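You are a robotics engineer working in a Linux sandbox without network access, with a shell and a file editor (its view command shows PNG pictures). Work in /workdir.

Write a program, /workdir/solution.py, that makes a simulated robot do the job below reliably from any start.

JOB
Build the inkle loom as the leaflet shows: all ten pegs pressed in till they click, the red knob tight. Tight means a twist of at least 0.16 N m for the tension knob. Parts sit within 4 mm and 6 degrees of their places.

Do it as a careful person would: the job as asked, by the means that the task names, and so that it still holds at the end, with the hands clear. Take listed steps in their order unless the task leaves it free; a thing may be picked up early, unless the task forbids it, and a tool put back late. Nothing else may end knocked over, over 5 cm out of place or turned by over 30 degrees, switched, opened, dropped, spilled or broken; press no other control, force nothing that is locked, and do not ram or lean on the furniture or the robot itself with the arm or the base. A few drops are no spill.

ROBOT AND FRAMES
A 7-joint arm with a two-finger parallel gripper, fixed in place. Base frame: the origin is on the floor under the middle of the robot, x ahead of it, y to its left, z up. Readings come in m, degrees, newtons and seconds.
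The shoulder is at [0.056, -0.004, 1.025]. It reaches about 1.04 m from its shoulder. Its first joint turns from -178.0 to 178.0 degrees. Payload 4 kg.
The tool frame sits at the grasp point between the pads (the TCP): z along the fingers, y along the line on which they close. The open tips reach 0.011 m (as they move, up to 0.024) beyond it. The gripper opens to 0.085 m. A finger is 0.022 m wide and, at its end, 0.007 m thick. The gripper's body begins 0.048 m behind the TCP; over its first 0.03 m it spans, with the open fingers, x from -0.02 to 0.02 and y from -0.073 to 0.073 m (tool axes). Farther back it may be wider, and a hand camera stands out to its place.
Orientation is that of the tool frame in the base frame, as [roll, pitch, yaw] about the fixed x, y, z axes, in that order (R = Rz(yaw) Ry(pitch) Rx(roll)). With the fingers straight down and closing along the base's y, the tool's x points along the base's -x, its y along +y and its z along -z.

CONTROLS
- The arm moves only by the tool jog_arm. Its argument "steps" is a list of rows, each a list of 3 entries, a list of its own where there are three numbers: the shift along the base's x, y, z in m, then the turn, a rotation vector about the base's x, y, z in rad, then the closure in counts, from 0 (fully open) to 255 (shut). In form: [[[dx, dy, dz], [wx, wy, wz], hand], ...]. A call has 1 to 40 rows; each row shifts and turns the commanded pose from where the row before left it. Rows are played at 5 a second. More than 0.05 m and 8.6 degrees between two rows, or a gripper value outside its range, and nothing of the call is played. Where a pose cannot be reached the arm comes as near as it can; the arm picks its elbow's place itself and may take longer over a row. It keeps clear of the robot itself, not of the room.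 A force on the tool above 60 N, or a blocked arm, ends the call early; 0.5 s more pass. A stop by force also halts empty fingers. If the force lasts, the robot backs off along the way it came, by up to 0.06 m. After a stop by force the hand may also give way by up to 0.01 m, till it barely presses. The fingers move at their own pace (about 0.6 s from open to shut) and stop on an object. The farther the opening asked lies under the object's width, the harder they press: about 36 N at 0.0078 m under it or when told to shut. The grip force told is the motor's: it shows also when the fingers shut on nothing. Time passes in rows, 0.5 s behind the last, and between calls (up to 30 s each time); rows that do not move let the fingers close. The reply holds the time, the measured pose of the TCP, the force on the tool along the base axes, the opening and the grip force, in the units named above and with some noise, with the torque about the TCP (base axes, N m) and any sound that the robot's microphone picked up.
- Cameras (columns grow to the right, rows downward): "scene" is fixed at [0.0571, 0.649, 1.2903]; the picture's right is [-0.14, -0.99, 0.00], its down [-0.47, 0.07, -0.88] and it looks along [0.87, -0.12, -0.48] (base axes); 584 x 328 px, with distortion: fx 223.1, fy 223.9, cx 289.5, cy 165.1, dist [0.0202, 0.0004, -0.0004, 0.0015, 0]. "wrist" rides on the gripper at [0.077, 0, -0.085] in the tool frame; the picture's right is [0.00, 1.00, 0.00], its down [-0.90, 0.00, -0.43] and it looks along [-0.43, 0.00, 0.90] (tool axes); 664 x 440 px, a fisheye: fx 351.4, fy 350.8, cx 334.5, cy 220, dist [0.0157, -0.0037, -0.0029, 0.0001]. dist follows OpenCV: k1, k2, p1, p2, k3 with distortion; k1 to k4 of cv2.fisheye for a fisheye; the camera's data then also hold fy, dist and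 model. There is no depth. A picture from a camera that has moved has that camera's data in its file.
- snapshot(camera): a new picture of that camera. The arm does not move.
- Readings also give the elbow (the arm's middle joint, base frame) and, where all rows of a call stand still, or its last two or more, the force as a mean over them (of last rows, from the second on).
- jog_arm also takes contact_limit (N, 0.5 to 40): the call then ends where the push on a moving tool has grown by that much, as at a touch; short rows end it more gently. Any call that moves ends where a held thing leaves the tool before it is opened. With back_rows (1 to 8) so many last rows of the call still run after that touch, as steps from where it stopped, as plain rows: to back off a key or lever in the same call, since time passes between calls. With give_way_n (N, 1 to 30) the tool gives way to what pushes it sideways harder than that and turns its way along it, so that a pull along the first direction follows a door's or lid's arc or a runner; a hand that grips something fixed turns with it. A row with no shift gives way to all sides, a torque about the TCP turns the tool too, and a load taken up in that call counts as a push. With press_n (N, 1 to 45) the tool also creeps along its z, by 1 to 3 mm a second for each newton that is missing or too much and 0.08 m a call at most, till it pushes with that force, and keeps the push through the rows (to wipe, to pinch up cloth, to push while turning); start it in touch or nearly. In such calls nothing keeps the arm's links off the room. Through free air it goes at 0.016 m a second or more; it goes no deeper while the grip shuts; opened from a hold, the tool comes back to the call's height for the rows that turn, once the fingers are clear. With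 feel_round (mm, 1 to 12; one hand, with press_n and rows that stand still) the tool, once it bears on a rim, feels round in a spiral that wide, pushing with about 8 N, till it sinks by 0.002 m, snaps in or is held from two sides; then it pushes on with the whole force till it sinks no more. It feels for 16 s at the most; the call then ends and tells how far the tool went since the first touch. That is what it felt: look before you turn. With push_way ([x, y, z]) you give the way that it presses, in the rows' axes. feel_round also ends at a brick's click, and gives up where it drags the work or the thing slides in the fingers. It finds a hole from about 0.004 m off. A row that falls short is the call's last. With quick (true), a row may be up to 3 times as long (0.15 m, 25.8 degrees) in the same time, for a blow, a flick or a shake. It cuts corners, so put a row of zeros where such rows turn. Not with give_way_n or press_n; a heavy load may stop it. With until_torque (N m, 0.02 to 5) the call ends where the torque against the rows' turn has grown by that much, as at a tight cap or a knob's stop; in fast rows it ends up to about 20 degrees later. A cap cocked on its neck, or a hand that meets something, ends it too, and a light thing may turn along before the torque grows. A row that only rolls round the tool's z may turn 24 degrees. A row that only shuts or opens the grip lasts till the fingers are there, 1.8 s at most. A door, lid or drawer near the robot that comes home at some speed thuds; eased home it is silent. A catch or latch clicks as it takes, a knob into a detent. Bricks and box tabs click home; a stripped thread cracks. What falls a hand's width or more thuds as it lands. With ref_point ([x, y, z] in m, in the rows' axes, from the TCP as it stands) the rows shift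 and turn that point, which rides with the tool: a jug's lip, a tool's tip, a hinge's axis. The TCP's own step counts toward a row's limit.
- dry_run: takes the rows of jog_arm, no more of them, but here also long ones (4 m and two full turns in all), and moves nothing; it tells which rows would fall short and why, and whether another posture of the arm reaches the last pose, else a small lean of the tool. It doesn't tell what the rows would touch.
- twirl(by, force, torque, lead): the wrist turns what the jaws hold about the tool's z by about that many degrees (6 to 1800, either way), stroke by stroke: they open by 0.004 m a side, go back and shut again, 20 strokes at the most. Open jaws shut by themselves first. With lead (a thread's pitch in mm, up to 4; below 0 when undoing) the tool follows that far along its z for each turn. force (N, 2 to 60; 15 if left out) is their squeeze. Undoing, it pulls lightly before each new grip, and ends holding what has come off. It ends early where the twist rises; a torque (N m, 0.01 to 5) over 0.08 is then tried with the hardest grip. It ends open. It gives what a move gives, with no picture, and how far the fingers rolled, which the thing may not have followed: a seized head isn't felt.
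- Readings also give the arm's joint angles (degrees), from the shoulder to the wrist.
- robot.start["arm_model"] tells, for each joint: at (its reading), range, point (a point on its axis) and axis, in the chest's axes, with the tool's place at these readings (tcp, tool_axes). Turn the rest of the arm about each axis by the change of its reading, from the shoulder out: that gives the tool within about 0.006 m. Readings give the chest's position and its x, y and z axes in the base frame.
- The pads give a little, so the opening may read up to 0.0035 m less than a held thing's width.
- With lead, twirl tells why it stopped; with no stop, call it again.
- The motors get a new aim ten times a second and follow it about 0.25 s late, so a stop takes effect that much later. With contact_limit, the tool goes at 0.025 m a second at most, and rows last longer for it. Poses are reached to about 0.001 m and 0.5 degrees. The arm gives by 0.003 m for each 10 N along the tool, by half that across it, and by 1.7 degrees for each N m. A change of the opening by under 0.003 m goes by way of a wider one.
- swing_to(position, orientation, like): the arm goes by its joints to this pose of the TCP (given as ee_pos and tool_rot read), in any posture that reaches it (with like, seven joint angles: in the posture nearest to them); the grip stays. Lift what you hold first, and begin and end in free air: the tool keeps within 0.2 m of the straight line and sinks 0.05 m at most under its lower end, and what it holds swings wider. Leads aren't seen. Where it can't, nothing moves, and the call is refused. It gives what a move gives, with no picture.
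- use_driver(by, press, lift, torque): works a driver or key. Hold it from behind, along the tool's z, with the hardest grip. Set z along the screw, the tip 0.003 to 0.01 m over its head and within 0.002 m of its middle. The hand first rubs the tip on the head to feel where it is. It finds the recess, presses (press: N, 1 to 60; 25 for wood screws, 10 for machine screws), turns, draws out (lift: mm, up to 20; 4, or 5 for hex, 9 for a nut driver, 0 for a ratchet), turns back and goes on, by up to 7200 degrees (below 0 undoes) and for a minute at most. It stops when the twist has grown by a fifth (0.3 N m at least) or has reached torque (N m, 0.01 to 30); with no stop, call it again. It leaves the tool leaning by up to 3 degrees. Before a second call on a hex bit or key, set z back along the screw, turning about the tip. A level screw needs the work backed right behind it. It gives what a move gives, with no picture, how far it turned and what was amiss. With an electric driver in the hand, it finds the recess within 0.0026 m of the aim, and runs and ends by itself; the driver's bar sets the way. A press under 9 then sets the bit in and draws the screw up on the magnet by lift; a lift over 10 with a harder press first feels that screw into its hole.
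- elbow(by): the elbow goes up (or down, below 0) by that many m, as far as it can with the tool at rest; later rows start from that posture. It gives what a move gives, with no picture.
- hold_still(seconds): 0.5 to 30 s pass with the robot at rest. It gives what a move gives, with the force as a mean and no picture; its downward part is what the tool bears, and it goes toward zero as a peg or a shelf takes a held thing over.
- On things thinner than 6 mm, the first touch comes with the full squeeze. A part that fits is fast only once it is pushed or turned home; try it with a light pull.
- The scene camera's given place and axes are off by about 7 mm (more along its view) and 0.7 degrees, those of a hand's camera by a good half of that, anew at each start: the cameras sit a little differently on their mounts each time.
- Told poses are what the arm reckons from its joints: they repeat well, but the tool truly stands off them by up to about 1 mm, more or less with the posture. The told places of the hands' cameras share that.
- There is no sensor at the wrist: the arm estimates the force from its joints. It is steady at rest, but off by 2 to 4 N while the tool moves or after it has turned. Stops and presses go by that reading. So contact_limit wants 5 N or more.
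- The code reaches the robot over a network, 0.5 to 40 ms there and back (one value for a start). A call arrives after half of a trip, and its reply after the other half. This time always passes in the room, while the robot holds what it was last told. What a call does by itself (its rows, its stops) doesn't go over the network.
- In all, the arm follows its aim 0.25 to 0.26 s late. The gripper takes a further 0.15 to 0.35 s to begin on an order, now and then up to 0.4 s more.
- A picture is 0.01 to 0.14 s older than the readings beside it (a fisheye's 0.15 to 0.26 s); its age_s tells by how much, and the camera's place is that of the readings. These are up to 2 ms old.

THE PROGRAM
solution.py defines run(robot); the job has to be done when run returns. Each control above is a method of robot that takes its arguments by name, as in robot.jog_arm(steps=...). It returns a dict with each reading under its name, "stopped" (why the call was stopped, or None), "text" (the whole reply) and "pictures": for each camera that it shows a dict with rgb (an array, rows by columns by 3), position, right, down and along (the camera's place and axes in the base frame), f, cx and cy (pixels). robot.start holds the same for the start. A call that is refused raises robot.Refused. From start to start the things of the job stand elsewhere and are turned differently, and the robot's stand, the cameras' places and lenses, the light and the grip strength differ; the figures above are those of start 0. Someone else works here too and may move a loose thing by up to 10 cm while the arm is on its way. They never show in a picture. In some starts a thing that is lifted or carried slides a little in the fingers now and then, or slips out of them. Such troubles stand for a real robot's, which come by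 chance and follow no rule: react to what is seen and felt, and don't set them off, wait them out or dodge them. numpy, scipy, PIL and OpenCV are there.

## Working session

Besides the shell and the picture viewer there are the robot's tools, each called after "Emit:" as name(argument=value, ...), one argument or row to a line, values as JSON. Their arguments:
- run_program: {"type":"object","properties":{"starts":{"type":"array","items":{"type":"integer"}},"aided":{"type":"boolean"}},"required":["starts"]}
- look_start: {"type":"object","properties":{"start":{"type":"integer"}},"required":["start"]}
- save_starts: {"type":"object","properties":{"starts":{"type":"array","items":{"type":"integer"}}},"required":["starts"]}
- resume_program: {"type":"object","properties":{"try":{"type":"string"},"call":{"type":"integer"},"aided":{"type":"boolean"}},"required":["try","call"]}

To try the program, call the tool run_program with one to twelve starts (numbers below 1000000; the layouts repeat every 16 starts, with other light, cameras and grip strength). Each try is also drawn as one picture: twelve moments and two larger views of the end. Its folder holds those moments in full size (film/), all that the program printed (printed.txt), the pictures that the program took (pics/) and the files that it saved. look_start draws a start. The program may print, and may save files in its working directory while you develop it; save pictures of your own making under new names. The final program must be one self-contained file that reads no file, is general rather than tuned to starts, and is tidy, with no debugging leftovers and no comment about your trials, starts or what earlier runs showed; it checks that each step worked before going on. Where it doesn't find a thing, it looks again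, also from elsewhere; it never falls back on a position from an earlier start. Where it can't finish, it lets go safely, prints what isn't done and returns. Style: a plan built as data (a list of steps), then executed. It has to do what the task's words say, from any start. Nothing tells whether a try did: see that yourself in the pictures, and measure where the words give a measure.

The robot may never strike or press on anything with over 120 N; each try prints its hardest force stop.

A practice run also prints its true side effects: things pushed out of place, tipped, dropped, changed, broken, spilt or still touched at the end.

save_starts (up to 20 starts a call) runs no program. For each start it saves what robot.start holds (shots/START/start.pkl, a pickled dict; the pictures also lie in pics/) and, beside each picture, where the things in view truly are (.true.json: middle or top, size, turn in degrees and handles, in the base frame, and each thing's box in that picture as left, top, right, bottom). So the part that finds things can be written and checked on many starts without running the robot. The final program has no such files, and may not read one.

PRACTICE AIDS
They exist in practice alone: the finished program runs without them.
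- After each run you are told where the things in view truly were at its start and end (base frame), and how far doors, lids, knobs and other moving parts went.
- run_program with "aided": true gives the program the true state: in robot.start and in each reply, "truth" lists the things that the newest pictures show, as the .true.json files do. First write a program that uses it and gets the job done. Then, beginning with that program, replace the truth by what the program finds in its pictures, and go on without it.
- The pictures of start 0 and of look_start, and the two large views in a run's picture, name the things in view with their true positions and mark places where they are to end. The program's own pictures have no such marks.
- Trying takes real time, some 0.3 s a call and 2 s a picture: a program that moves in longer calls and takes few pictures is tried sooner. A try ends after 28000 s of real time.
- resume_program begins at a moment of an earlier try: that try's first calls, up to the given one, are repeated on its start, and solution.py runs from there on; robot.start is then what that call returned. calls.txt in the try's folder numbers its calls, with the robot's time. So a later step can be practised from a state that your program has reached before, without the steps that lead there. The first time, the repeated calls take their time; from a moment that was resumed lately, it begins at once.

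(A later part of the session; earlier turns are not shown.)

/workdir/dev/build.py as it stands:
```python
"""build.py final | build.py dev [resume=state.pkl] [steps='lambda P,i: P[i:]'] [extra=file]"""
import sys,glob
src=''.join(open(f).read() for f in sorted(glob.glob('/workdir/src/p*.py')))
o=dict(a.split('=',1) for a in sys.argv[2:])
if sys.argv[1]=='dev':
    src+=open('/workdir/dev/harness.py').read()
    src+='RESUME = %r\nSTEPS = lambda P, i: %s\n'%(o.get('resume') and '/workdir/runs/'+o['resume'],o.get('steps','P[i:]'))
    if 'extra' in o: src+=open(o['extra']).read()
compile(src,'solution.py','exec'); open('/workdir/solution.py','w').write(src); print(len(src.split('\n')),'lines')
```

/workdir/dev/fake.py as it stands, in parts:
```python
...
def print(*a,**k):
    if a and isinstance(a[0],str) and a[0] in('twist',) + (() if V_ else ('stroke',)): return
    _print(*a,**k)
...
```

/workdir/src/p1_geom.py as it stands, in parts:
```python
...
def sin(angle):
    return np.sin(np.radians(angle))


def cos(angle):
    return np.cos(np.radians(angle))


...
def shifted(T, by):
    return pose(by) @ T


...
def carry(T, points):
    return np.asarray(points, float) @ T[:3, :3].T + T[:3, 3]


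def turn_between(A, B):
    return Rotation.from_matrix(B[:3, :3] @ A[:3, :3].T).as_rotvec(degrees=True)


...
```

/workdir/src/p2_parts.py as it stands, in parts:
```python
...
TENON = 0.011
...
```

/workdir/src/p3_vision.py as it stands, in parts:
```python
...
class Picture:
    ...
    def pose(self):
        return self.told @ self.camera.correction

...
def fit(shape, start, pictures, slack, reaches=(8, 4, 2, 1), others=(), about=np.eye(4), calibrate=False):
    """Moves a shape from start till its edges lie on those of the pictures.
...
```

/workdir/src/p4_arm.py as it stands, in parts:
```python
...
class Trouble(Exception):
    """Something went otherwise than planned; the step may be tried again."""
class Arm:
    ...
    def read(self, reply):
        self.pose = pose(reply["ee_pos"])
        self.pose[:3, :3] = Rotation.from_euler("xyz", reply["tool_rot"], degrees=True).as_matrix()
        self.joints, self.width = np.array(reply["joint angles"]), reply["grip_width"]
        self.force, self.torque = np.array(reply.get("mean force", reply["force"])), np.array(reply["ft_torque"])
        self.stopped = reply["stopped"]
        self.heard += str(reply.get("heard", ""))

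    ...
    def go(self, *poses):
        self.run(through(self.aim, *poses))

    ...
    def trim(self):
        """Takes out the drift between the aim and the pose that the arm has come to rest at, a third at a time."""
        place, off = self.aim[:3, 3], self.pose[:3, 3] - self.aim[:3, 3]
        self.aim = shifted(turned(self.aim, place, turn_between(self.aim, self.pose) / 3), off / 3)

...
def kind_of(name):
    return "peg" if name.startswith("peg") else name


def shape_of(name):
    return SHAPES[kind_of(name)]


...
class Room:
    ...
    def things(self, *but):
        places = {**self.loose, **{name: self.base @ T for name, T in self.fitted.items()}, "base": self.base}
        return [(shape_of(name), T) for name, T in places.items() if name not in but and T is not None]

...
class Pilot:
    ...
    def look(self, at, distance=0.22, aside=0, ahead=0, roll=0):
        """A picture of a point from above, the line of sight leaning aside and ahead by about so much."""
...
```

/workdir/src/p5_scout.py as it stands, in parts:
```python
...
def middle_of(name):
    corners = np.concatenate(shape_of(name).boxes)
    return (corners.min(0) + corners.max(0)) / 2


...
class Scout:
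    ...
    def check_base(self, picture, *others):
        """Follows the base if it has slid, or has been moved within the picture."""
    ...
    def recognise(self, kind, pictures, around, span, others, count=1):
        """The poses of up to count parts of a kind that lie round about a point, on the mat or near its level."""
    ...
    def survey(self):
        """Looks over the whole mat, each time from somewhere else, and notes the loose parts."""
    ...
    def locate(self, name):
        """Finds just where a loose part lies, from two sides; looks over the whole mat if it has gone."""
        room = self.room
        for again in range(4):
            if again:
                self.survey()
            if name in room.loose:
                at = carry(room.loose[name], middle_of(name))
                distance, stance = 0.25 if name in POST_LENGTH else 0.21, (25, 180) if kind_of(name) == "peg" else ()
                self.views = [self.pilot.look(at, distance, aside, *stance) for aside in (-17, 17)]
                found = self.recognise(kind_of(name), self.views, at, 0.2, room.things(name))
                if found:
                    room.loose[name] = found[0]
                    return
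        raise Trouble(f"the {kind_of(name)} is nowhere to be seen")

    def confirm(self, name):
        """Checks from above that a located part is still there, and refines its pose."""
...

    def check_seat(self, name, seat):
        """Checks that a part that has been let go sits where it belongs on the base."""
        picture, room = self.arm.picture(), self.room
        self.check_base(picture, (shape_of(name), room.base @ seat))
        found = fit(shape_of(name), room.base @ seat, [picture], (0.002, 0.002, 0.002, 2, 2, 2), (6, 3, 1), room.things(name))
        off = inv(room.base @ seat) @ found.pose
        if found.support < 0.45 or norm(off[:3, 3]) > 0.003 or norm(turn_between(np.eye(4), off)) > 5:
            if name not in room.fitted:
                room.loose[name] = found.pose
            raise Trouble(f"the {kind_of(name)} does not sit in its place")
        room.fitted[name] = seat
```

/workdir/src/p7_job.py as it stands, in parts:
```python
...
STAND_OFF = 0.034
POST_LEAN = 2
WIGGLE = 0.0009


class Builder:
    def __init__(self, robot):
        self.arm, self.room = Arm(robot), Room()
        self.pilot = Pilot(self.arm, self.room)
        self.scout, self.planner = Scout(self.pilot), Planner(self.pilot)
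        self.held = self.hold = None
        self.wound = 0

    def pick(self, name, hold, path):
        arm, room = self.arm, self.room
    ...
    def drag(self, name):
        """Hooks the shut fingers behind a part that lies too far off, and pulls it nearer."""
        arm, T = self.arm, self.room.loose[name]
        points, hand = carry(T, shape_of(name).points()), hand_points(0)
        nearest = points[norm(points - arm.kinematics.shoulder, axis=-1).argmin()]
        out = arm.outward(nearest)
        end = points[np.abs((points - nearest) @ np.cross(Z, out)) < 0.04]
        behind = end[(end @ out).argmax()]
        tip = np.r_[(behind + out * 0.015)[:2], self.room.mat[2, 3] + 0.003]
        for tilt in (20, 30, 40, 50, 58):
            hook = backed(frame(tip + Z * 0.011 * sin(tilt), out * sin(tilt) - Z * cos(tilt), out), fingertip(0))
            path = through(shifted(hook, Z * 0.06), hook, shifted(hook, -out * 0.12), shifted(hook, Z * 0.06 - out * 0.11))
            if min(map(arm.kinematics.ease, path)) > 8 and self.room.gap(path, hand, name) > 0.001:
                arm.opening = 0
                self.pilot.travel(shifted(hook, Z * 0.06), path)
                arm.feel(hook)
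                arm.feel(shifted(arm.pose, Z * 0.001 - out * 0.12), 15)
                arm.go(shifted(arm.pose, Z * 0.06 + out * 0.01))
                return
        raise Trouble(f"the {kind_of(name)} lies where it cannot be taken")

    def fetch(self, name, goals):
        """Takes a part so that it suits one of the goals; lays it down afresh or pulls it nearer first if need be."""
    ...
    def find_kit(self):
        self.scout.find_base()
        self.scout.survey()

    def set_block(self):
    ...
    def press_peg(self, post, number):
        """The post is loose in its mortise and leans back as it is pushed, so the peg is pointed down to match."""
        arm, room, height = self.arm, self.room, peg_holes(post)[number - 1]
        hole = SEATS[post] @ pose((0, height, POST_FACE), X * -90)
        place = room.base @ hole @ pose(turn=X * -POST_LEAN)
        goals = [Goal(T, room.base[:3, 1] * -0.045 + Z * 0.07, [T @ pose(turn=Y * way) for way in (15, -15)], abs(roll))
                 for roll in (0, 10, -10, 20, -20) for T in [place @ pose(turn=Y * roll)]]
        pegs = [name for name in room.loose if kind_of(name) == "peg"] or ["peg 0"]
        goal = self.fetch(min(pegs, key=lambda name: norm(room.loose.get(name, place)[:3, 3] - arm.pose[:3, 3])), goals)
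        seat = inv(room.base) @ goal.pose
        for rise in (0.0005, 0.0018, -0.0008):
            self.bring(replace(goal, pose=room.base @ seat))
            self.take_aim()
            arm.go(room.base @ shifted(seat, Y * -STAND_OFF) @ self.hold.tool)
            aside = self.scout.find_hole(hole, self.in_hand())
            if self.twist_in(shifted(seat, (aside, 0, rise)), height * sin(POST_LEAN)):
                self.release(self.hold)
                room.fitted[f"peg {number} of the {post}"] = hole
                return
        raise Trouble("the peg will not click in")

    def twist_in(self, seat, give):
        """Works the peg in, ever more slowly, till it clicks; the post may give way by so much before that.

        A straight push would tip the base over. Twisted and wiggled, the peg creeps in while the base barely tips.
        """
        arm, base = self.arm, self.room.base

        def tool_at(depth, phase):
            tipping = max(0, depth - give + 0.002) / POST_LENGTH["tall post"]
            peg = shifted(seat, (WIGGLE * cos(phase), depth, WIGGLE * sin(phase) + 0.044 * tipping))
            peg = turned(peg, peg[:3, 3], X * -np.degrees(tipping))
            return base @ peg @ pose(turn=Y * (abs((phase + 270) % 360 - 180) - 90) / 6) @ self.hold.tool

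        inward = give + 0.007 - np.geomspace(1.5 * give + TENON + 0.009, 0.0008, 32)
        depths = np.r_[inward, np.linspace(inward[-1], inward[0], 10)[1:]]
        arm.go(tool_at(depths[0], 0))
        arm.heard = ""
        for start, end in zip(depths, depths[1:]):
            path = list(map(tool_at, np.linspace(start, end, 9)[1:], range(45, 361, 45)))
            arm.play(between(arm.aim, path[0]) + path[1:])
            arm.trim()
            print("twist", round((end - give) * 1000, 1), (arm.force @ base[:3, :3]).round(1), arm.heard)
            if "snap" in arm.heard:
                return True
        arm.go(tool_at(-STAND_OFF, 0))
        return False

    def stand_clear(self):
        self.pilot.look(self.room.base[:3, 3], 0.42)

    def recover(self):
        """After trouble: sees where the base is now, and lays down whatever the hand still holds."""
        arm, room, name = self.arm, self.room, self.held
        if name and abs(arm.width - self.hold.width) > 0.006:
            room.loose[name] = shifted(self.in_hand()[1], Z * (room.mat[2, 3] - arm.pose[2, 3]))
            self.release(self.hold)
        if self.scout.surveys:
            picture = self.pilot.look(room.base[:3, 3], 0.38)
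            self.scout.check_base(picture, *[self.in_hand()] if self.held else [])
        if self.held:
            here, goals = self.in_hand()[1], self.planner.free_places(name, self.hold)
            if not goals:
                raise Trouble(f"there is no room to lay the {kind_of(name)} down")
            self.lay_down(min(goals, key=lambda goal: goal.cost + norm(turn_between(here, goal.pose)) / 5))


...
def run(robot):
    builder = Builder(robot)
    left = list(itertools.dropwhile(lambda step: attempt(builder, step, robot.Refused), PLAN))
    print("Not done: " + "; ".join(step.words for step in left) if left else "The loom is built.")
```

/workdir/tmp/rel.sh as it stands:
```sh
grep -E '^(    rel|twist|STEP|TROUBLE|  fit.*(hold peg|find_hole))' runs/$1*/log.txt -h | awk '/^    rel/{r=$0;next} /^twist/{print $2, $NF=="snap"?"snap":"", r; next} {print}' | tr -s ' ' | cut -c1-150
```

Emit:
resume_program(
  try="023_start26",
  call=335,
  aided=true,
)

```text
start 26: the program ran to its end; ended at 548 s after 39 calls; force stops 0; side effects: none; picture: runs/030_start26/film.png
truly, at the start (base frame, m): short post middle [0.87, 0.121, 0.758], turned 105.0 degrees; tall post middle [1.007, -0.031, 0.755], turned -163.0 degrees; medium post middle [0.635, 0.171, 0.758], turned -41.0 degrees; tension block middle [0.527, 0.315, 0.762], turned -45.0 degrees; brass washer middle [0.605, 0.237, 0.76], turned -45.0 degrees; warp peg middle [0.329, 0.527, 0.763], turned -45.0 degrees; warp peg middle [0.359, 0.497, 0.763], turned -45.0 degrees; warp peg middle [0.389, 0.468, 0.763], turned -45.0 degrees; warp peg middle [0.418, 0.438, 0.763], turned -45.0 degrees; warp peg middle [0.448, 0.408, 0.763], turned -45.0 degrees; warp peg middle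 [0.421, 0.619, 0.763], turned -45.0 degrees; warp peg middle [0.451, 0.589, 0.763], turned -45.0 degrees; warp peg middle [0.48, 0.56, 0.763], turned -45.0 degrees; warp peg middle [0.51, 0.53, 0.763], turned -45.0 degrees; warp peg middle [0.54, 0.5, 0.763], turned -45.0 degrees; tension knob middle [0.412, 0.324, 0.753], turned 112.0 degrees
truly, at the end (base frame, m): short post middle [0.623, 0.461, 0.816], turned -45.0 degrees; tall post middle [0.682, 0.399, 0.876], turned -45.0 degrees; medium post middle [0.814, 0.269, 0.836], turned -45.0 degrees; tension block middle [0.527, 0.315, 0.762], turned -45.0 degrees; brass washer middle [0.605, 0.237, 0.76], turned -45.0 degrees; warp peg middle [0.329, 0.527, 0.763], turned -45.0 degrees; warp peg middle [0.359, 0.498, 0.763], turned -45.0 degrees; warp peg middle [0.654, 0.372, 0.933], turned -46.0 degrees; warp peg middle [0.656, 0.373, 0.853], turned -46.0 degrees; warp peg middle [0.596, 0.434, 0.813], turned -45.0 degrees; warp peg middle [0.421, 0.619, 0.763], turned -45.0 degrees; warp peg middle [0.654, 0.371, 0.973], turned -46.0 degrees; warp peg middle [0.655, 0.372, 0.893], turned -46.0 degrees; warp peg middle [0.657, 0.374, 0.813], turned -45.0 degrees; warp peg middle [0.596, 0.433, 0.853], turned -45.0 degrees; tension knob middle [0.411, 0.324, 0.753], turned 112.0 degrees
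The loom is built.
END t 547.7 calls 374 pics 6 cpu 1
```

```bash
cd /workdir && bash tmp/rel.sh 030
```

```text
STEP 14 press peg 5 into the tall post call 336 t 492.2 cpu 0
 fit#9 check_hold peg [4] sup 0.74 n52 moved [0.1 1.1 0.5] [0.4 0. 0.1] err [ 0.3 1.1 -0.7] yaw -45.1/-45 tilt 1.5/88
 fit#12 find_hole hole [5] sup 1.00 n18 moved [ 0.2 -3.8 -0. ] [ 0. -0. -0.] 
-22 rel left [ 2.7 11.3 -4. ] lean -0.8 tilt 87 post [-48. 18.6 91.3] bel [-0.3 1.2 -0.9]
-19 rel left [-1.2 9.5 -4. ] lean -0.5 tilt 88 post [-50.1 19.3 91.3] bel [ 0.2 1.2 -0.7]
-15 rel left [-0.4 9.5 -3. ] lean 0.1 tilt 90 post [-50.1 20.7 91.3] bel [ 0.6 1.2 -1. ]
-11 rel left [ 1. 8.8 -2. ] lean 1.4 tilt 89 post [-49.4 22.9 91.3] bel [-0.2 0.7 -1.1]
-7 rel left [-1.1 6.7 -1.5] lean 1.6 tilt 89 post [-48.7 23.6 91.3] bel [-0.7 1.1 -0.7]
-4 rel left [ 0.3 5.3 -1. ] lean 2.2 tilt 89 post [-49.4 24.3 91.3] bel [ 0.4 1.3 -0.7]
-2 rel left [ 0.3 3.9 -1.5] lean 2.3 tilt 89 post [-49.4 24.3 92.3] bel [ 0.2 1.2 -1.3]
d1,z0,p0,F[-1.2_-3.1_-1.6] rel left [-0. 3.5 -0. ] lean 3.3 tilt 89 post [-50.1 26.4 92.3] bel [ 0.2 0.8 -0.9]
d1,z0,p0,F[-0.9_-2.6_-2.1] rel left [-0. 3.5 -0. ] lean 3.0 tilt 89 post [-50.1 26.4 92.3] bel [-0.3 1. -0.9]
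d1,z0,p0,F[-0.6_-0.1_-1.5] rel left [-0.4 3.2 -0.5] lean 2.9 tilt 89 post [-50.1 26.4 92.3] bel [ 0.6 1.1 -0.6]
d1,z-2,p0,F[-0.2_-1.9__1.2] rel left [ 0.3 3.2 -0. ] lean 2.9 tilt 89 post [-49.4 25.7 92.3] bel [ 0.2 1.2 -0.3]
d1,z-2,p0,F[-1.2_-2.7__1.8] rel left [-0.4 3.2 -0. ] lean 3.0 tilt 89 post [-50.1 26.4 91.3] bel [ 0.1 0.9 -0.9]
d1,z-2,p0,F[-0.3_-3.3__2.3] rel left [-0.4 1.8 -0. ] lean 2.6 tilt 89 post [-50.1 26.4 91.3] bel [-0.1 0.8 -1.1]
d1,z-2,p0,F[-0.3_-2.5__1.1] rel left [-1.1 0.3 -1. ] lean 1.9 tilt 89 post [-50.1 25. 91.3] bel [-0.7 1.4 -1.3]
d1,z-4,p0,F[-0.5_-3.3__3.8] snap rel left [-0.7 -1.4 -0.5] lean 1.5 tilt 91 post [-49.4 24.3 91.3] bel [ 0. 1. -1.3]
```

```bash
cd /workdir && cat dev/ed.py && cat > tmp/e.py <<'EOF'
exec(open('dev/ed.py').read())
import re
f='src/p7_job.py'; s=open(f).read()
a=s.index('    def twist_in('); b=s.index('    def stand_clear(')
s=s[:a]+'''    def twist_in(self, seat, give):
        """Works the peg in till it clicks; the post may give way by so much before that.

        A straight push would tip the base over. So the peg is twisted and wiggled while it creeps in, and towards
        the end the hand also bears down on it, which holds the base on the mat.
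        """
        arm, base = self.arm, self.room.base

        def tool_at(depth, phase):
            peg = shifted(seat, (WIGGLE * cos(phase), give + depth, WIGGLE * sin(phase) - 0.6 * max(0, depth + 0.002)))
            return base @ peg @ pose(turn=Y * TWIST * (abs((phase + 270) % 360 - 180) / 90 - 1)) @ self.hold.tool

        outside = -1.5 * give - TENON - 0.002
        depths = np.r_[np.arange(outside, -0.004, 0.002), np.linspace(-0.003, 0.0055, 22), np.linspace(0.003, outside, 10)]
        arm.go(tool_at(outside, 0))
        arm.heard = ""
        for start, end in zip(depths, depths[1:]):
            arm.run(list(map(tool_at, np.linspace(start, end, 9)[1:], range(45, 361, 45))))
            arm.trim()
            print("twist", round(end * 1000, 1), (arm.force @ base[:3, :3]).round(1), arm.heard)
            if "snap" in arm.heard:
                return True
        arm.go(tool_at(-STAND_OFF - give, 0))
        return False

'''+s[b:]
s=s.replace('WIGGLE = 0.0009\n','WIGGLE = 0.0009\nTWIST = 15\n')
s=s.replace('''        raise Trouble(f"the {kind_of(name)} lies where it cannot be taken")''','''        self.scout.survey()
        raise Trouble(f"the {kind_of(name)} lies where it cannot be taken")''')
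s=s.replace('''        pegs = [name for name in room.loose if kind_of(name) == "peg"] or ["peg 0"]
        goal = self.fetch(min(pegs, key=lambda name: norm(room.loose.get(name, place)[:3, 3] - arm.pose[:3, 3])), goals)
''','''        pegs = sorted((name for name in room.loose if kind_of(name) == "peg"),
                      key=lambda name: norm(room.loose[name][:3, 3] - place[:3, 3])) or ["peg 0"]
        goal = self.fetch(pegs[self.setbacks % len(pegs)], goals)
''')
s=s.replace('''        self.wound = 0

    def pick''','''        self.wound = self.setbacks = 0

    def pick''')
s=s.replace('''        arm, room, name = self.arm, self.room, self.held
        if name and''','''        arm, room, name = self.arm, self.room, self.held
        self.setbacks += 1
        if name and''')
open(f,'w').write(s)
f='src/p5_scout.py'; s=open(f).read()
a=s.index('    def check_seat(')
s=s[:a]+'''    def check_seat(self, name, seat):
        """Checks that a part that has been let go sits where it belongs on the base; in doubt, from elsewhere too."""
        room, shape = self.room, shape_of(name)
        for aside in (0, 20, -20):
            at = carry(room.base @ seat, middle_of(name))
            picture = self.pilot.look(at, 0.28, aside, 25) if aside else self.arm.picture()
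            self.check_base(picture, (shape, room.base @ seat))
            found = fit(shape, room.base @ seat, [picture], (0.002, 0.002, 0.002, 2, 2, 2), (6, 3, 1), room.things(name))
            off = inv(room.base @ seat) @ found.pose
            if found.support > 0.45 and norm(off[:3, 3]) < 0.003 and norm(turn_between(np.eye(4), off)) < 5:
                room.loose.pop(name, None)
                room.fitted[name] = seat
                return
            if name not in room.fitted:
                room.loose[name] = found.pose
        raise Trouble(f"the {kind_of(name)} does not sit in its place")
'''
s=s.replace('''                found = self.recognise(kind_of(name), self.views, at, 0.2, room.things(name))
                if found:
                    room.loose[name] = found[0]
                    return
''','''                found = self.recognise(kind_of(name), self.views, at, 0.2, room.things(name))
                unmoved = fit(shape_of(name), room.loose[name], self.views, (0.005, 0.005, 0.005, 5, 5, 5),
                              (8, 4, 2, 1), room.things(name), pose(middle_of(name)))
                if found or unmoved.support > 0.7:
                    room.loose[name] = found[0] if found else unmoved.pose
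                    return
''')
open(f,'w').write(s)
EOF
python3 tmp/e.py && python3 dev/build.py dev resume=027_start42/state_631.pkl steps='P[i:i+1]'; ls runs/027_start42/*.pkl runs/023_start10/*.pkl; cat src/p3_vision.py
```

```text
def sub(f,a,b,n=1):
    f='/workdir/'+f; s=open(f).read(); assert s.count(a)>=1,(f,a); open(f,'w').write(s.replace(a,b) if n==0 else s.replace(a,b,n))
def cut(f,a,b,new):
    f='/workdir/'+f; s=open(f).read(); i=s.index(a); j=s.index(b,i) if b else len(s); open(f,'w').write(s[:i]+new+s[j:])
1635 lines
runs/023_start10/state_0.pkl
runs/023_start10/state_152.pkl
runs/023_start10/state_203.pkl
runs/023_start10/state_234.pkl
runs/023_start10/state_263.pkl
runs/023_start10/state_292.pkl
runs/023_start10/state_30.pkl
runs/023_start10/state_326.pkl
runs/023_start10/state_433.pkl
runs/023_start10/state_53.pkl
runs/023_start10/state_95.pkl
runs/023_start10/state_961.pkl
runs/023_start10/trace.pkl
runs/027_start42/state_0.pkl
runs/027_start42/state_142.pkl
runs/027_start42/state_30.pkl
runs/027_start42/state_303.pkl
runs/027_start42/state_325.pkl
runs/027_start42/state_367.pkl
runs/027_start42/state_441.pkl
runs/027_start42/state_472.pkl
runs/027_start42/state_504.pkl
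runs/027_start42/state_53.pkl
runs/027_start42/state_535.pkl
runs/027_start42/state_567.pkl
runs/027_start42/state_598.pkl
runs/027_start42/state_631.pkl
runs/027_start42/state_718.pkl
runs/027_start42/state_754.pkl
runs/027_start42/state_76.pkl
runs/027_start42/trace.pkl

# ---------------------------------------------------------------- seeing

# Logarithms of red over green, blue over green and green, all against the mat's colour; then their spreads.
COLOURS = {
    "mat": ((0.0, 0.0, -0.1), (0.10, 0.10, 0.8)),
    "table": ((0.31, 0.22, 0.2), (0.07, 0.06, 0.6)),
    "wood": ((0.46, -0.01, 0.3), (0.07, 0.06, 0.25)),
    "brown": ((0.57, 0.07, -0.55), (0.09, 0.09, 0.3)),
    "brass": ((0.50, -0.48, 0.2), (0.14, 0.14, 0.4)),
    "red": ((1.20, 0.28, -0.5), (0.28, 0.12, 0.5)),
    "dark": ((0.35, 0.10, -1.7), (0.40, 0.40, 0.4)),
}


def resample(image, pixels):
    pixels = np.asarray(pixels, np.float32)
    return cv2.remap(image, pixels[..., 0], pixels[..., 1], cv2.INTER_LINEAR)


def greenish(rgb):
    return (rgb[..., 1] > 1.08 * rgb[..., 0] + 2) & (rgb[..., 1] > 1.08 * rgb[..., 2] + 2) & (rgb[..., 1] > 40)


class Camera:
    """What is learnt about the wrist camera: how it really sits on its mount and how it shows the mat."""

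    def __init__(self):
        self.correction = np.eye(4)
        self.green = None


class Picture:
    def __init__(self, data, tool, width, camera):
        self.rgb = cv2.GaussianBlur(np.asarray(data["rgb"], np.float32), (0, 0), 0.6)
        self.told = frame(data["position"], np.array(data["along"]), np.array(data["right"]))
        self.focus, self.centre = np.array([data["f"], data["fy"]]), np.array([data["cx"], data["cy"]])
        self.bend = np.r_[data["dist"][::-1], 1]
        self.tool, self.width, self.camera = tool, width, camera
        self.classes = None
        self.mask_fingers()

    @property
    def pose(self):
        return self.told @ self.camera.correction

    def lens(self, points):
        """The pixels of points given in the camera's frame."""
        off = norm(points[..., :2], axis=-1, keepdims=True) + 1e-12
        angle = np.arctan2(off, points[..., 2:])
        return points[..., :2] / off * angle * np.polyval(self.bend, np.minimum(angle, 1.3) ** 2) * self.focus + self.centre

    def project(self, points):
        return self.lens(carry(inv(self.pose), points))

    def mask_fingers(self):
        self.free = np.zeros(self.rgb.shape[:2], np.float32)
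        self.free[2:-2, 2:-2] = 1
        for low, high in finger_boxes(self.width):
            pixels = self.project(carry(self.tool, box_points(low - 0.0007, high + 0.0007, 0.01)))
            cv2.fillConvexPoly(self.free, cv2.convexHull(pixels.round().astype(np.int32)), 0)

    def colour(self, name):
        """For each pixel, how likely it is to be of a colour."""
        if self.classes is None:
            green = greenish(self.rgb) & (self.free > 0)
            if green.sum() > 8000 or self.camera.green is None:
                self.camera.green = np.median(self.rgb[green], 0) if green.any() else np.full(3, 128.0)
            logs = np.log((self.rgb + 4) / (self.camera.green + 4))
            tone = np.stack([logs[..., 0] - logs[..., 1], logs[..., 2] - logs[..., 1], logs[..., 1]], -1)
            odds, burnt = {}, self.rgb[..., 0] > 249
            for kind, (mean, spread) in COLOURS.items():
                off = (tone - mean) / spread
                off[..., 0] = np.where(burnt & (off[..., 0] < 0), off[..., 0] / 4, off[..., 0])
                odds[kind] = (1 + (off ** 2).sum(-1) / 4) ** -4
            odds["mat"] *= ~burnt
            total = sum(odds.values()) + 0.002
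            self.classes = {kind: np.float32(value / total) for kind, value in odds.items()}
            self.classes["hole"] = self.classes["dark"] + self.classes["brown"]
        return self.classes[name]

    def match(self, shape, T, reach, others=()):
        """Finds the picture's edges near those of a shape at T.

        Gives the edge points in the shape's frame, their image normals, the pixels found and their weights.
        """
        eye = self.pose[:3, 3]
        rows = shape.seen_from(carry(inv(T), eye))
        points = carry(T, rows[:, :3])
        pixels = self.project(points)
        along = self.project(points + rows[:, 3:6] @ T[:3, :3].T * 1e-4) - pixels
        normals = unit(along) @ [[0, 1], [-1, 0]] * np.where(rows[:, 8:9] < 0, -1, 1)
        shown = np.ones(len(rows), bool)
        for other, place in others:
            shown &= ~other.hides(carry(inv(place), eye), carry(inv(place), points), -0.001)
        if len(rows):
            shown &= resample(self.free, pixels[:, None] + normals[:, None] * [[-1.5], [0], [1.5]]).min(-1) > 0.99
        rows, pixels, normals = rows[shown], pixels[shown], normals[shown]
        if len(rows) < 6:
            return np.zeros((0, 3)), np.zeros((0, 2)), np.zeros((0, 2)), np.zeros(0)
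        steps = np.arange(-reach - 4, reach + 4.1, 0.5)
        lines = pixels[:, None] + normals[:, None] * steps[:, None]
        aside = normals[:, None, ::-1] * (0.8, -0.8)
        profile = (resample(self.rgb, lines + aside) + resample(self.rgb, lines - aside)) / 2
        change, steps = profile[:, 2:] - profile[:, :-2], steps[1:-1]
        strength = norm(change, axis=-1) * np.sqrt(150 / (profile[:, 1:-1].mean(-1) + 20)).clip(1, 1.7)
        strength[(rows[:, 12:] > 0) & (change.sum(-1) > 0)] = 0
        index = np.arange(len(rows))
        grid = np.stack(np.meshgrid(*[np.arange(-reach, reach + 0.1, 1)] * 2), -1).reshape(-1, 2)
        grid = grid[norm(grid, axis=-1) <= reach]
        slots = np.round((grid @ normals.T - steps[0]) * 2).astype(int)
        support = (strength / (strength + 25))[index, slots].mean(-1) - 0.02 * (norm(grid, axis=-1) / (reach + 1)) ** 2
        expected = normals @ grid[support.argmax()]
        peaks = np.zeros_like(strength)
        middle = strength[:, 1:-1]
        peaks[:, 1:-1] = middle * (middle >= strength[:, :-2]) * (middle > strength[:, 2:])
        best = (peaks * np.exp(-0.5 * ((steps - expected[:, None]) / min(2.5, 1.2 + reach / 4)) ** 2)).argmax(-1)
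        best = best.clip(1, len(steps) - 2)
        before, top, after = (strength[index, best + k] for k in (-1, 0, 1))
        found = steps[best] + 0.25 * (after - before) / np.maximum(2 * top - before - after, 1e-3)
        weights = np.clip((peaks[index, best] - 4) / 20, 0, 1) * (np.abs(found - expected) < 4)
        return rows[:, :3], normals, pixels + normals * found[:, None], weights

    def misfit(self, T, points, normals, pixels):
        """Pixel distances of matched points, with their slopes by the shape's pose and by the camera's."""
        relative = inv(self.pose) @ T
        seen = carry(relative, points)
        here = self.lens(seen)
        slope = np.stack([((self.lens(seen + 1e-5 * axis) - here) * normals).sum(-1) / 1e-5 for axis in np.eye(3)], -1)
        own = slope @ relative[:3, :3]
        return (((here - pixels) * normals).sum(-1), np.c_[own, np.radians(np.cross(points, own))],
                -np.c_[slope, np.radians(np.cross(seen, slope))])


@dataclass
class Fit:
    pose: np.ndarray
    support: float
    count: int


def fit(shape, start, pictures, slack, reaches=(8, 4, 2, 1), others=(), about=np.eye(4), calibrate=False):
    """Moves a shape from start till its edges lie on those of the pictures.

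    slack is how far it is expected to move along and round the axes of about, a frame fixed in the shape. With
    calibrate, the camera's place on its mount is found along with it.
    """
    T, camera = start.copy(), pictures[0].camera
    sway = np.eye(12)
    sway[:3, :3] = sway[3:6, 3:6] = about[:3, :3].T
    sway[:3, 3:6] = about[:3, :3].T @ np.radians(np.cross(np.eye(3), about[:3, 3])).T
    sway /= np.r_[slack, np.multiply((0.004,) * 3 + (0.5,) * 3, 1 if calibrate else 1e-6)][:, None]
    stiffness = sway.T @ sway
    if shape.round_about is not None:
        stiffness[3 + shape.round_about, 3 + shape.round_about] += 1e6
    errors = weights = np.zeros(0)
    for reach in reaches:
        matches = [picture.match(shape, T, reach, others) for picture in pictures]
        weights = np.concatenate([match[3] for match in matches])
        for width in (reach + 2, reach / 2 + 1, reach / 4 + 0.5, reach / 8 + 0.4):
            parts = [picture.misfit(T, *match[:3]) for picture, match in zip(pictures, matches)]
            errors = np.concatenate([part[0] for part in parts])
            slopes = np.vstack([np.c_[part[1], part[2]] for part in parts])
            trust = weights / (1 + (errors / width) ** 2) ** 2 * 0.3
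            moved = inv(start) @ T
            drift = np.r_[moved[:3, 3], turn_between(np.eye(4), moved), np.zeros(6)]
            step = -np.linalg.solve(slopes.T * trust @ slopes + stiffness,
                                    slopes.T * trust @ errors + stiffness @ drift)
            T = T @ pose(step[:3], step[3:6])
            if calibrate:
                camera.correction = camera.correction @ pose(step[6:9], step[9:])
    nearest = min(norm(picture.pose[:3, 3] - T[:3, 3]) for picture in pictures)
    on_edge = np.minimum(1, 3 * weights) * (np.abs(errors) < max(1.2, shape.rough * pictures[0].focus[0] / nearest))
    return Fit(T, on_edge.sum() / max(len(on_edge), 1), len(on_edge))


def knob_spin(picture, T):
    """How the knob at T is turned, up to whole lobes; read off the part of its rim that has no wall behind it."""
    angles = np.arange(0, 360, 30 / KNOB_LOBES)
    out = np.c_[cos(angles), sin(angles), 0 * angles]
    rings = out * np.arange(0.013, 0.018, 0.0004)[:, None, None] + Z * 0.008
    redness = (np.log(resample(picture.rgb, picture.project(carry(T, rings))) + 4) @ (1, -2, 1)).mean(0)
    ripple = redness - np.mean([np.roll(redness, k) for k in range(-6, 6)], 0)
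    clear = np.clip(0.5 - 4 * (unit(carry(inv(T), picture.pose[:3, 3]) - rings.mean(0)) * out).sum(-1), 0, 1)
    return np.angle((clear * ripple) @ np.exp(1j * KNOB_LOBES * np.radians(angles)), deg=True) / KNOB_LOBES


def make_patterns():
    """How each part looks from above: the height of its top over its origin, and patches of colour with weights."""
    patterns = {
        "base": (0, [(rectangle(-0.175, 0.175, -0.05, 0.05), "wood", 0.8)]
                 + [(rectangle(x - 0.018, x + 0.018, 0.014, 0.026), "hole", 0.1) for x in MORTISE_X.values()]),
        "block": (0.011, [(rectangle(-0.033, 0.033, -0.017, 0.017), "wood", 0.6),
                          (rectangle(0.017, 0.027, -0.075, -0.022), "brown", 0.4),
                          (rectangle(-0.007, 0.007, -0.003, 0.003), "hole", 0.1)]),
        "washer": (0.001, [(arc(0, 0, 0.013), "brass", 1.1)]),
        "knob": (0.004, [(arc(0, 0, 0.015), "red", 1.2)]),
        "peg": (0.002, [(rectangle(-0.006, 0.006, -0.069, 0.009), "brown", 1.1)])}
    for name, length in POST_LENGTH.items():
        holes = [(arc(0, y, 0.004), "hole", 0.1) for y in peg_holes(name)[-2:]]
        holes += [(arc(0, 0.056, 0.004), "hole", 0.1), (arc(0, 0.017, 0.005), "hole", -0.2)]
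        patterns[name] = (POST_FACE, [(rectangle(-0.02, 0.02, 0, length), "wood", 0.8)] + holes)
    return patterns


PATTERNS = make_patterns()


def kernels(patches, middle, yaw, cell):
    """Filters, one for each colour, that answer to the patches and not to the same colour round about them."""
    half = int(max(norm(outline - middle, axis=-1).max() for outline, _, _ in patches) / cell) + 6
    filters = {}
    for outline, colour, weight in patches:
        corners = (outline - middle) @ [[cos(yaw), sin(yaw)], [-sin(yaw), cos(yaw)]] / cell + half
        patch = cv2.fillConvexPoly(np.zeros((2 * half + 1,) * 2, np.float32), (corners * 16).astype(np.int32), 1, 8, 4)
        answer = patch / patch.sum()
        if colour != "hole":
            rim = cv2.dilate(patch, np.ones((7, 7))) - cv2.dilate(patch, np.ones((3, 3)))
            answer -= rim / rim.sum()
        filters[colour] = filters.get(colour, 0) + answer * weight
    return filters


def plan_view(pictures, ground, colours, others):
    """Maps of colours over points on a level, merged from the pictures that show them best, without known things."""
    maps, total = dict.fromkeys(colours, 0), 1e-3
    for picture in pictures:
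        free = picture.free.copy()
        for other, place in others:
            for low, high in other.boxes:
                outline = picture.project(carry(place, box_points(low, high, 0.02)))
                cv2.fillConvexPoly(free, cv2.convexHull(outline.round().astype(np.int32)), 0)
        pixels, sight = picture.project(ground), picture.pose[:3, 3] - ground
        weight = resample(free, pixels) * np.maximum(unit(sight)[..., 2] - 0.4, 0) ** 4 / (sight ** 2).sum(-1)
        for colour in colours:
            maps[colour] += weight * resample(picture.colour(colour), pixels)
        total += weight
    return {colour: np.float32(maps[colour] / total) for colour in colours}


def spot(name, pictures, around, span, others=(), count=3):
    """Likely poses of a part that lies flat round about a point and at its height, as (score, pose), best first."""
    top, patches = PATTERNS[name]
    cell = 0.004 if name == "base" else 0.0025
    xs, ys = (np.arange(-span, span, cell) + at for at in around[:2])
    ground = np.stack(np.broadcast_arrays(xs[None], ys[:, None], around[2] + top), -1)
    maps = plan_view(pictures, ground, {colour for _, colour, _ in patches}, others)
    outline = patches[0][0]
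    middle, length = outline.mean(0), np.ptp(outline, axis=0).max()
    yaws = [0] if name in ("washer", "knob") else np.arange(0, 180 if name == "peg" else 360, min(8, 1.2 / length))
    scores = np.array([sum(cv2.filter2D(maps[colour], -1, kernel, borderType=cv2.BORDER_CONSTANT)
                           for colour, kernel in kernels(patches, middle, yaw, cell).items()) for yaw in yaws])
    best, found = scores.max(0), []
    for _ in range(count):
        row, column = np.unravel_index(best.argmax(), best.shape)
        T = pose((xs[column], ys[row], around[2]), Z * yaws[scores[:, row, column].argmax()])
        found.append((best[row, column], T @ pose(np.r_[-middle, 0])))
        cv2.circle(best, (int(column), int(row)), int(0.025 / cell), -1, -1)
    return found
```

```bash
cd /workdir && python3 dev/build.py dev
```

```text
1635 lines
```

Emit:
run_program(
  starts=[58,48,51,56],
  aided=true,
)

```text
start 58: the program ran to its end; ended at 1113 s after 792 calls; force stops 0; side effects: none; picture: runs/031_start58/film.png
truly, at the start (base frame, m): short post middle [0.87, 0.122, 0.758], turned 105.0 degrees; tall post middle [1.007, -0.031, 0.755], turned -163.0 degrees; medium post middle [0.635, 0.171, 0.758], turned -41.0 degrees; tension block middle [0.527, 0.315, 0.762], turned -45.0 degrees; brass washer middle [0.604, 0.237, 0.76], turned -45.0 degrees; warp peg middle [0.329, 0.527, 0.763], turned -45.0 degrees; warp peg middle [0.359, 0.498, 0.763], turned -45.0 degrees; warp peg middle [0.388, 0.468, 0.763], turned -45.0 degrees; warp peg middle [0.418, 0.438, 0.763], turned -45.0 degrees; warp peg middle [0.448, 0.409, 0.763], turned -45.0 degrees; warp peg middle [0.421, 0.619, 0.763], turned -45.0 degrees; warp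 peg middle [0.451, 0.59, 0.763], turned -45.0 degrees; warp peg middle [0.48, 0.56, 0.763], turned -45.0 degrees; warp peg middle [0.51, 0.53, 0.763], turned -45.0 degrees; warp peg middle [0.54, 0.5, 0.763], turned -45.0 degrees; tension knob middle [0.412, 0.324, 0.753], turned 112.0 degrees
truly, at the end (base frame, m): short post middle [0.623, 0.459, 0.816], turned -47.0 degrees; tall post middle [0.679, 0.395, 0.876], turned -47.0 degrees; medium post middle [0.806, 0.26, 0.836], turned -47.0 degrees; tension block middle [0.725, 0.307, 0.796], turned -47.0 degrees; warp peg middle [0.777, 0.234, 0.853], turned -48.0 degrees; warp peg middle [0.65, 0.368, 0.974], turned -47.0 degrees; warp peg middle [0.651, 0.37, 0.894], turned -47.0 degrees; warp peg middle [0.652, 0.371, 0.813], turned -48.0 degrees; warp peg middle [0.594, 0.432, 0.854], turned -47.0 degrees; warp peg middle [0.778, 0.235, 0.813], turned -48.0 degrees; warp peg middle [0.651, 0.369, 0.934], turned -47.0 degrees; warp peg middle [0.652, 0.37, 0.853], turned -47.0 degrees; warp peg middle [0.594, 0.433, 0.814], turned -47.0 degrees; warp peg middle [0.776, 0.233, 0.894], turned -47.0 degrees; tension knob middle [0.746, 0.327, 0.817], turned 62.0 degrees; loom base middle [0.701, 0.347, 0.784], turned -47.0 degrees
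TROUBLE c46 p14 the fingers did not get round the block
The loom is built.
END t 1112.6 calls 792 pics 140 cpu 55

start 48: the program ran to its end; ended at 1213 s after 827 calls; force stops 0; side effects: none; picture: runs/031_start48/film.png
truly, at the start (base frame, m): short post middle [0.765, -0.069, 0.758], turned -32.0 degrees; tall post middle [0.964, -0.174, 0.756], turned -98.0 degrees; medium post middle [0.855, -0.081, 0.758], turned -45.0 degrees; tension block middle [0.47, 0.158, 0.762], turned 76.0 degrees; brass washer middle [0.605, 0.096, 0.76], turned -45.0 degrees; warp peg middle [0.329, 0.386, 0.763], turned -45.0 degrees; warp peg middle [0.359, 0.356, 0.763], turned -45.0 degrees; warp peg middle [0.388, 0.326, 0.763], turned -45.0 degrees; warp peg middle [0.418, 0.297, 0.763], turned -45.0 degrees; warp peg middle [0.448, 0.267, 0.763], turned -45.0 degrees; warp peg middle [0.421, 0.478, 0.763], turned -45.0 degrees; warp peg middle [0.451, 0.448, 0.763], turned -45.0 degrees; warp peg middle [0.48, 0.418, 0.763], turned -45.0 degrees; warp peg middle [0.51, 0.389, 0.763], turned -45.0 degrees; warp peg middle [0.54, 0.359, 0.763], turned -45.0 degrees; tension knob middle [0.657, -0.062, 0.753], turned -57.0 degrees
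truly, at the end (base frame, m): short post middle [0.635, 0.327, 0.816], turned -48.0 degrees; tall post middle [0.691, 0.263, 0.876], turned -48.0 degrees; medium post middle [0.816, 0.127, 0.836], turned -48.0 degrees; tension block middle [0.737, 0.173, 0.796], turned -48.0 degrees; warp peg middle [0.787, 0.101, 0.853], turned -49.0 degrees; warp peg middle [0.661, 0.236, 0.974], turned -48.0 degrees; warp peg middle [0.662, 0.238, 0.893], turned -48.0 degrees; warp peg middle [0.663, 0.238, 0.813], turned -48.0 degrees; warp peg middle [0.606, 0.302, 0.814], turned -48.0 degrees; warp peg middle [0.787, 0.101, 0.813], turned -49.0 degrees; warp peg middle [0.662, 0.237, 0.934], turned -48.0 degrees; warp peg middle [0.663, 0.238, 0.853], turned -48.0 degrees; warp peg middle [0.786, 0.1, 0.894], turned -48.0 degrees; warp peg middle [0.607, 0.302, 0.854], turned -48.0 degrees; tension knob middle [0.757, 0.194, 0.817], turned 175.0 degrees; loom base middle [0.712, 0.214, 0.784], turned -48.0 degrees
TROUBLE c487 p91 the peg has shifted in the fingers
The loom is built.
END t 1213.2 calls 827 pics 144 cpu 55

start 51: the program ran to its end; ended at 898 s after 651 calls; force stops 0; side effects: none; picture: runs/031_start51/film.png
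truly, at the start (base frame, m): short post middle [0.6, -0.149, 0.756], turned -124.0 degrees; tall post middle [0.894, -0.153, 0.758], turned -54.0 degrees; medium post middle [0.784, -0.152, 0.758], turned -45.0 degrees; tension block middle [0.416, 0.117, 0.762], turned -31.0 degrees; brass washer middle [0.534, 0.025, 0.76], turned -45.0 degrees; warp peg middle [0.258, 0.315, 0.763], turned -45.0 degrees; warp peg middle [0.288, 0.285, 0.763], turned -45.0 degrees; warp peg middle [0.318, 0.256, 0.763], turned -45.0 degrees; warp peg middle [0.347, 0.226, 0.763], turned -45.0 degrees; warp peg middle [0.377, 0.196, 0.763], turned -45.0 degrees; warp peg middle [0.35, 0.407, 0.763], turned -45.0 degrees; warp peg middle [0.38, 0.377, 0.763], turned -45.0 degrees; warp peg middle [0.41, 0.348, 0.763], turned -45.0 degrees; warp peg middle [0.439, 0.318, 0.763], turned -45.0 degrees; warp peg middle [0.469, 0.288, 0.763], turned -45.0 degrees; tension knob middle [0.624, -0.058, 0.759], turned -125.0 degrees
truly, at the end (base frame, m): short post middle [0.553, 0.248, 0.816], turned -45.0 degrees; tall post middle [0.613, 0.187, 0.876], turned -45.0 degrees; medium post middle [0.744, 0.057, 0.836], turned -45.0 degrees; tension block middle [0.661, 0.101, 0.796], turned -45.0 degrees; warp peg middle [0.716, 0.03, 0.895], turned -45.0 degrees; warp peg middle [0.718, 0.031, 0.813], turned -45.0 degrees; warp peg middle [0.585, 0.159, 0.933], turned -45.0 degrees; warp peg middle [0.586, 0.16, 0.853], turned -45.0 degrees; warp peg middle [0.586, 0.161, 0.813], turned -45.0 degrees; warp peg middle [0.717, 0.03, 0.853], turned -45.0 degrees; warp peg middle [0.584, 0.159, 0.974], turned -45.0 degrees; warp peg middle [0.585, 0.16, 0.893], turned -45.0 degrees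; warp peg middle [0.525, 0.22, 0.854], turned -45.0 degrees; warp peg middle [0.526, 0.221, 0.813], turned -45.0 degrees; tension knob middle [0.682, 0.122, 0.817], turned 141.0 degrees; loom base middle [0.636, 0.139, 0.784], turned -45.0 degrees
The loom is built.
END t 898.0 calls 651 pics 119 cpu 43

start 56: the program ran to its end; ended at 937 s after 638 calls; force stops 0; side effects: none; picture: runs/031_start56/film.png
truly, at the start (base frame, m): short post middle [0.866, -0.032, 0.758], turned 50.0 degrees; tall post middle [0.838, -0.223, 0.756], turned 156.0 degrees; medium post middle [0.657, -0.083, 0.758], turned -10.0 degrees; tension block middle [0.398, 0.123, 0.762], turned 9.0 degrees; brass washer middle [0.498, 0.06, 0.76], turned -45.0 degrees; warp peg middle [0.223, 0.35, 0.763], turned -45.0 degrees; warp peg middle [0.253, 0.321, 0.763], turned -45.0 degrees; warp peg middle [0.282, 0.291, 0.763], turned -45.0 degrees; warp peg middle [0.312, 0.261, 0.763], turned -45.0 degrees; warp peg middle [0.342, 0.232, 0.763], turned -45.0 degrees; warp peg middle [0.315, 0.442, 0.763], turned -45.0 degrees; warp peg middle [0.345, 0.413, 0.763], turned -45.0 degrees; warp peg middle [0.374, 0.383, 0.763], turned -45.0 degrees; warp peg middle [0.404, 0.353, 0.763], turned -45.0 degrees; warp peg middle [0.434, 0.324, 0.763], turned -45.0 degrees; tension knob middle [0.763, 0.008, 0.759], turned -171.0 degrees
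truly, at the end (base frame, m): short post middle [0.518, 0.284, 0.816], turned -44.0 degrees; tall post middle [0.578, 0.223, 0.876], turned -44.0 degrees; medium post middle [0.711, 0.095, 0.836], turned -44.0 degrees; tension block middle [0.627, 0.137, 0.796], turned -44.0 degrees; warp peg middle [0.683, 0.067, 0.853], turned -45.0 degrees; warp peg middle [0.55, 0.194, 0.974], turned -44.0 degrees; warp peg middle [0.551, 0.195, 0.893], turned -44.0 degrees; warp peg middle [0.552, 0.197, 0.813], turned -44.0 degrees; warp peg middle [0.49, 0.256, 0.854], turned -44.0 degrees; warp peg middle [0.685, 0.068, 0.813], turned -45.0 degrees; warp peg middle [0.551, 0.195, 0.933], turned -44.0 degrees; warp peg middle [0.551, 0.196, 0.853], turned -44.0 degrees; warp peg middle [0.49, 0.256, 0.814], turned -45.0 degrees; warp peg middle [0.683, 0.067, 0.894], turned -44.0 degrees; tension knob middle [0.647, 0.159, 0.817], turned 57.0 degrees; loom base middle [0.601, 0.176, 0.784], turned -44.0 degrees
TROUBLE c47 p14 the fingers did not get round the block
The loom is built.
END t 936.7 calls 638 pics 114 cpu 41
```

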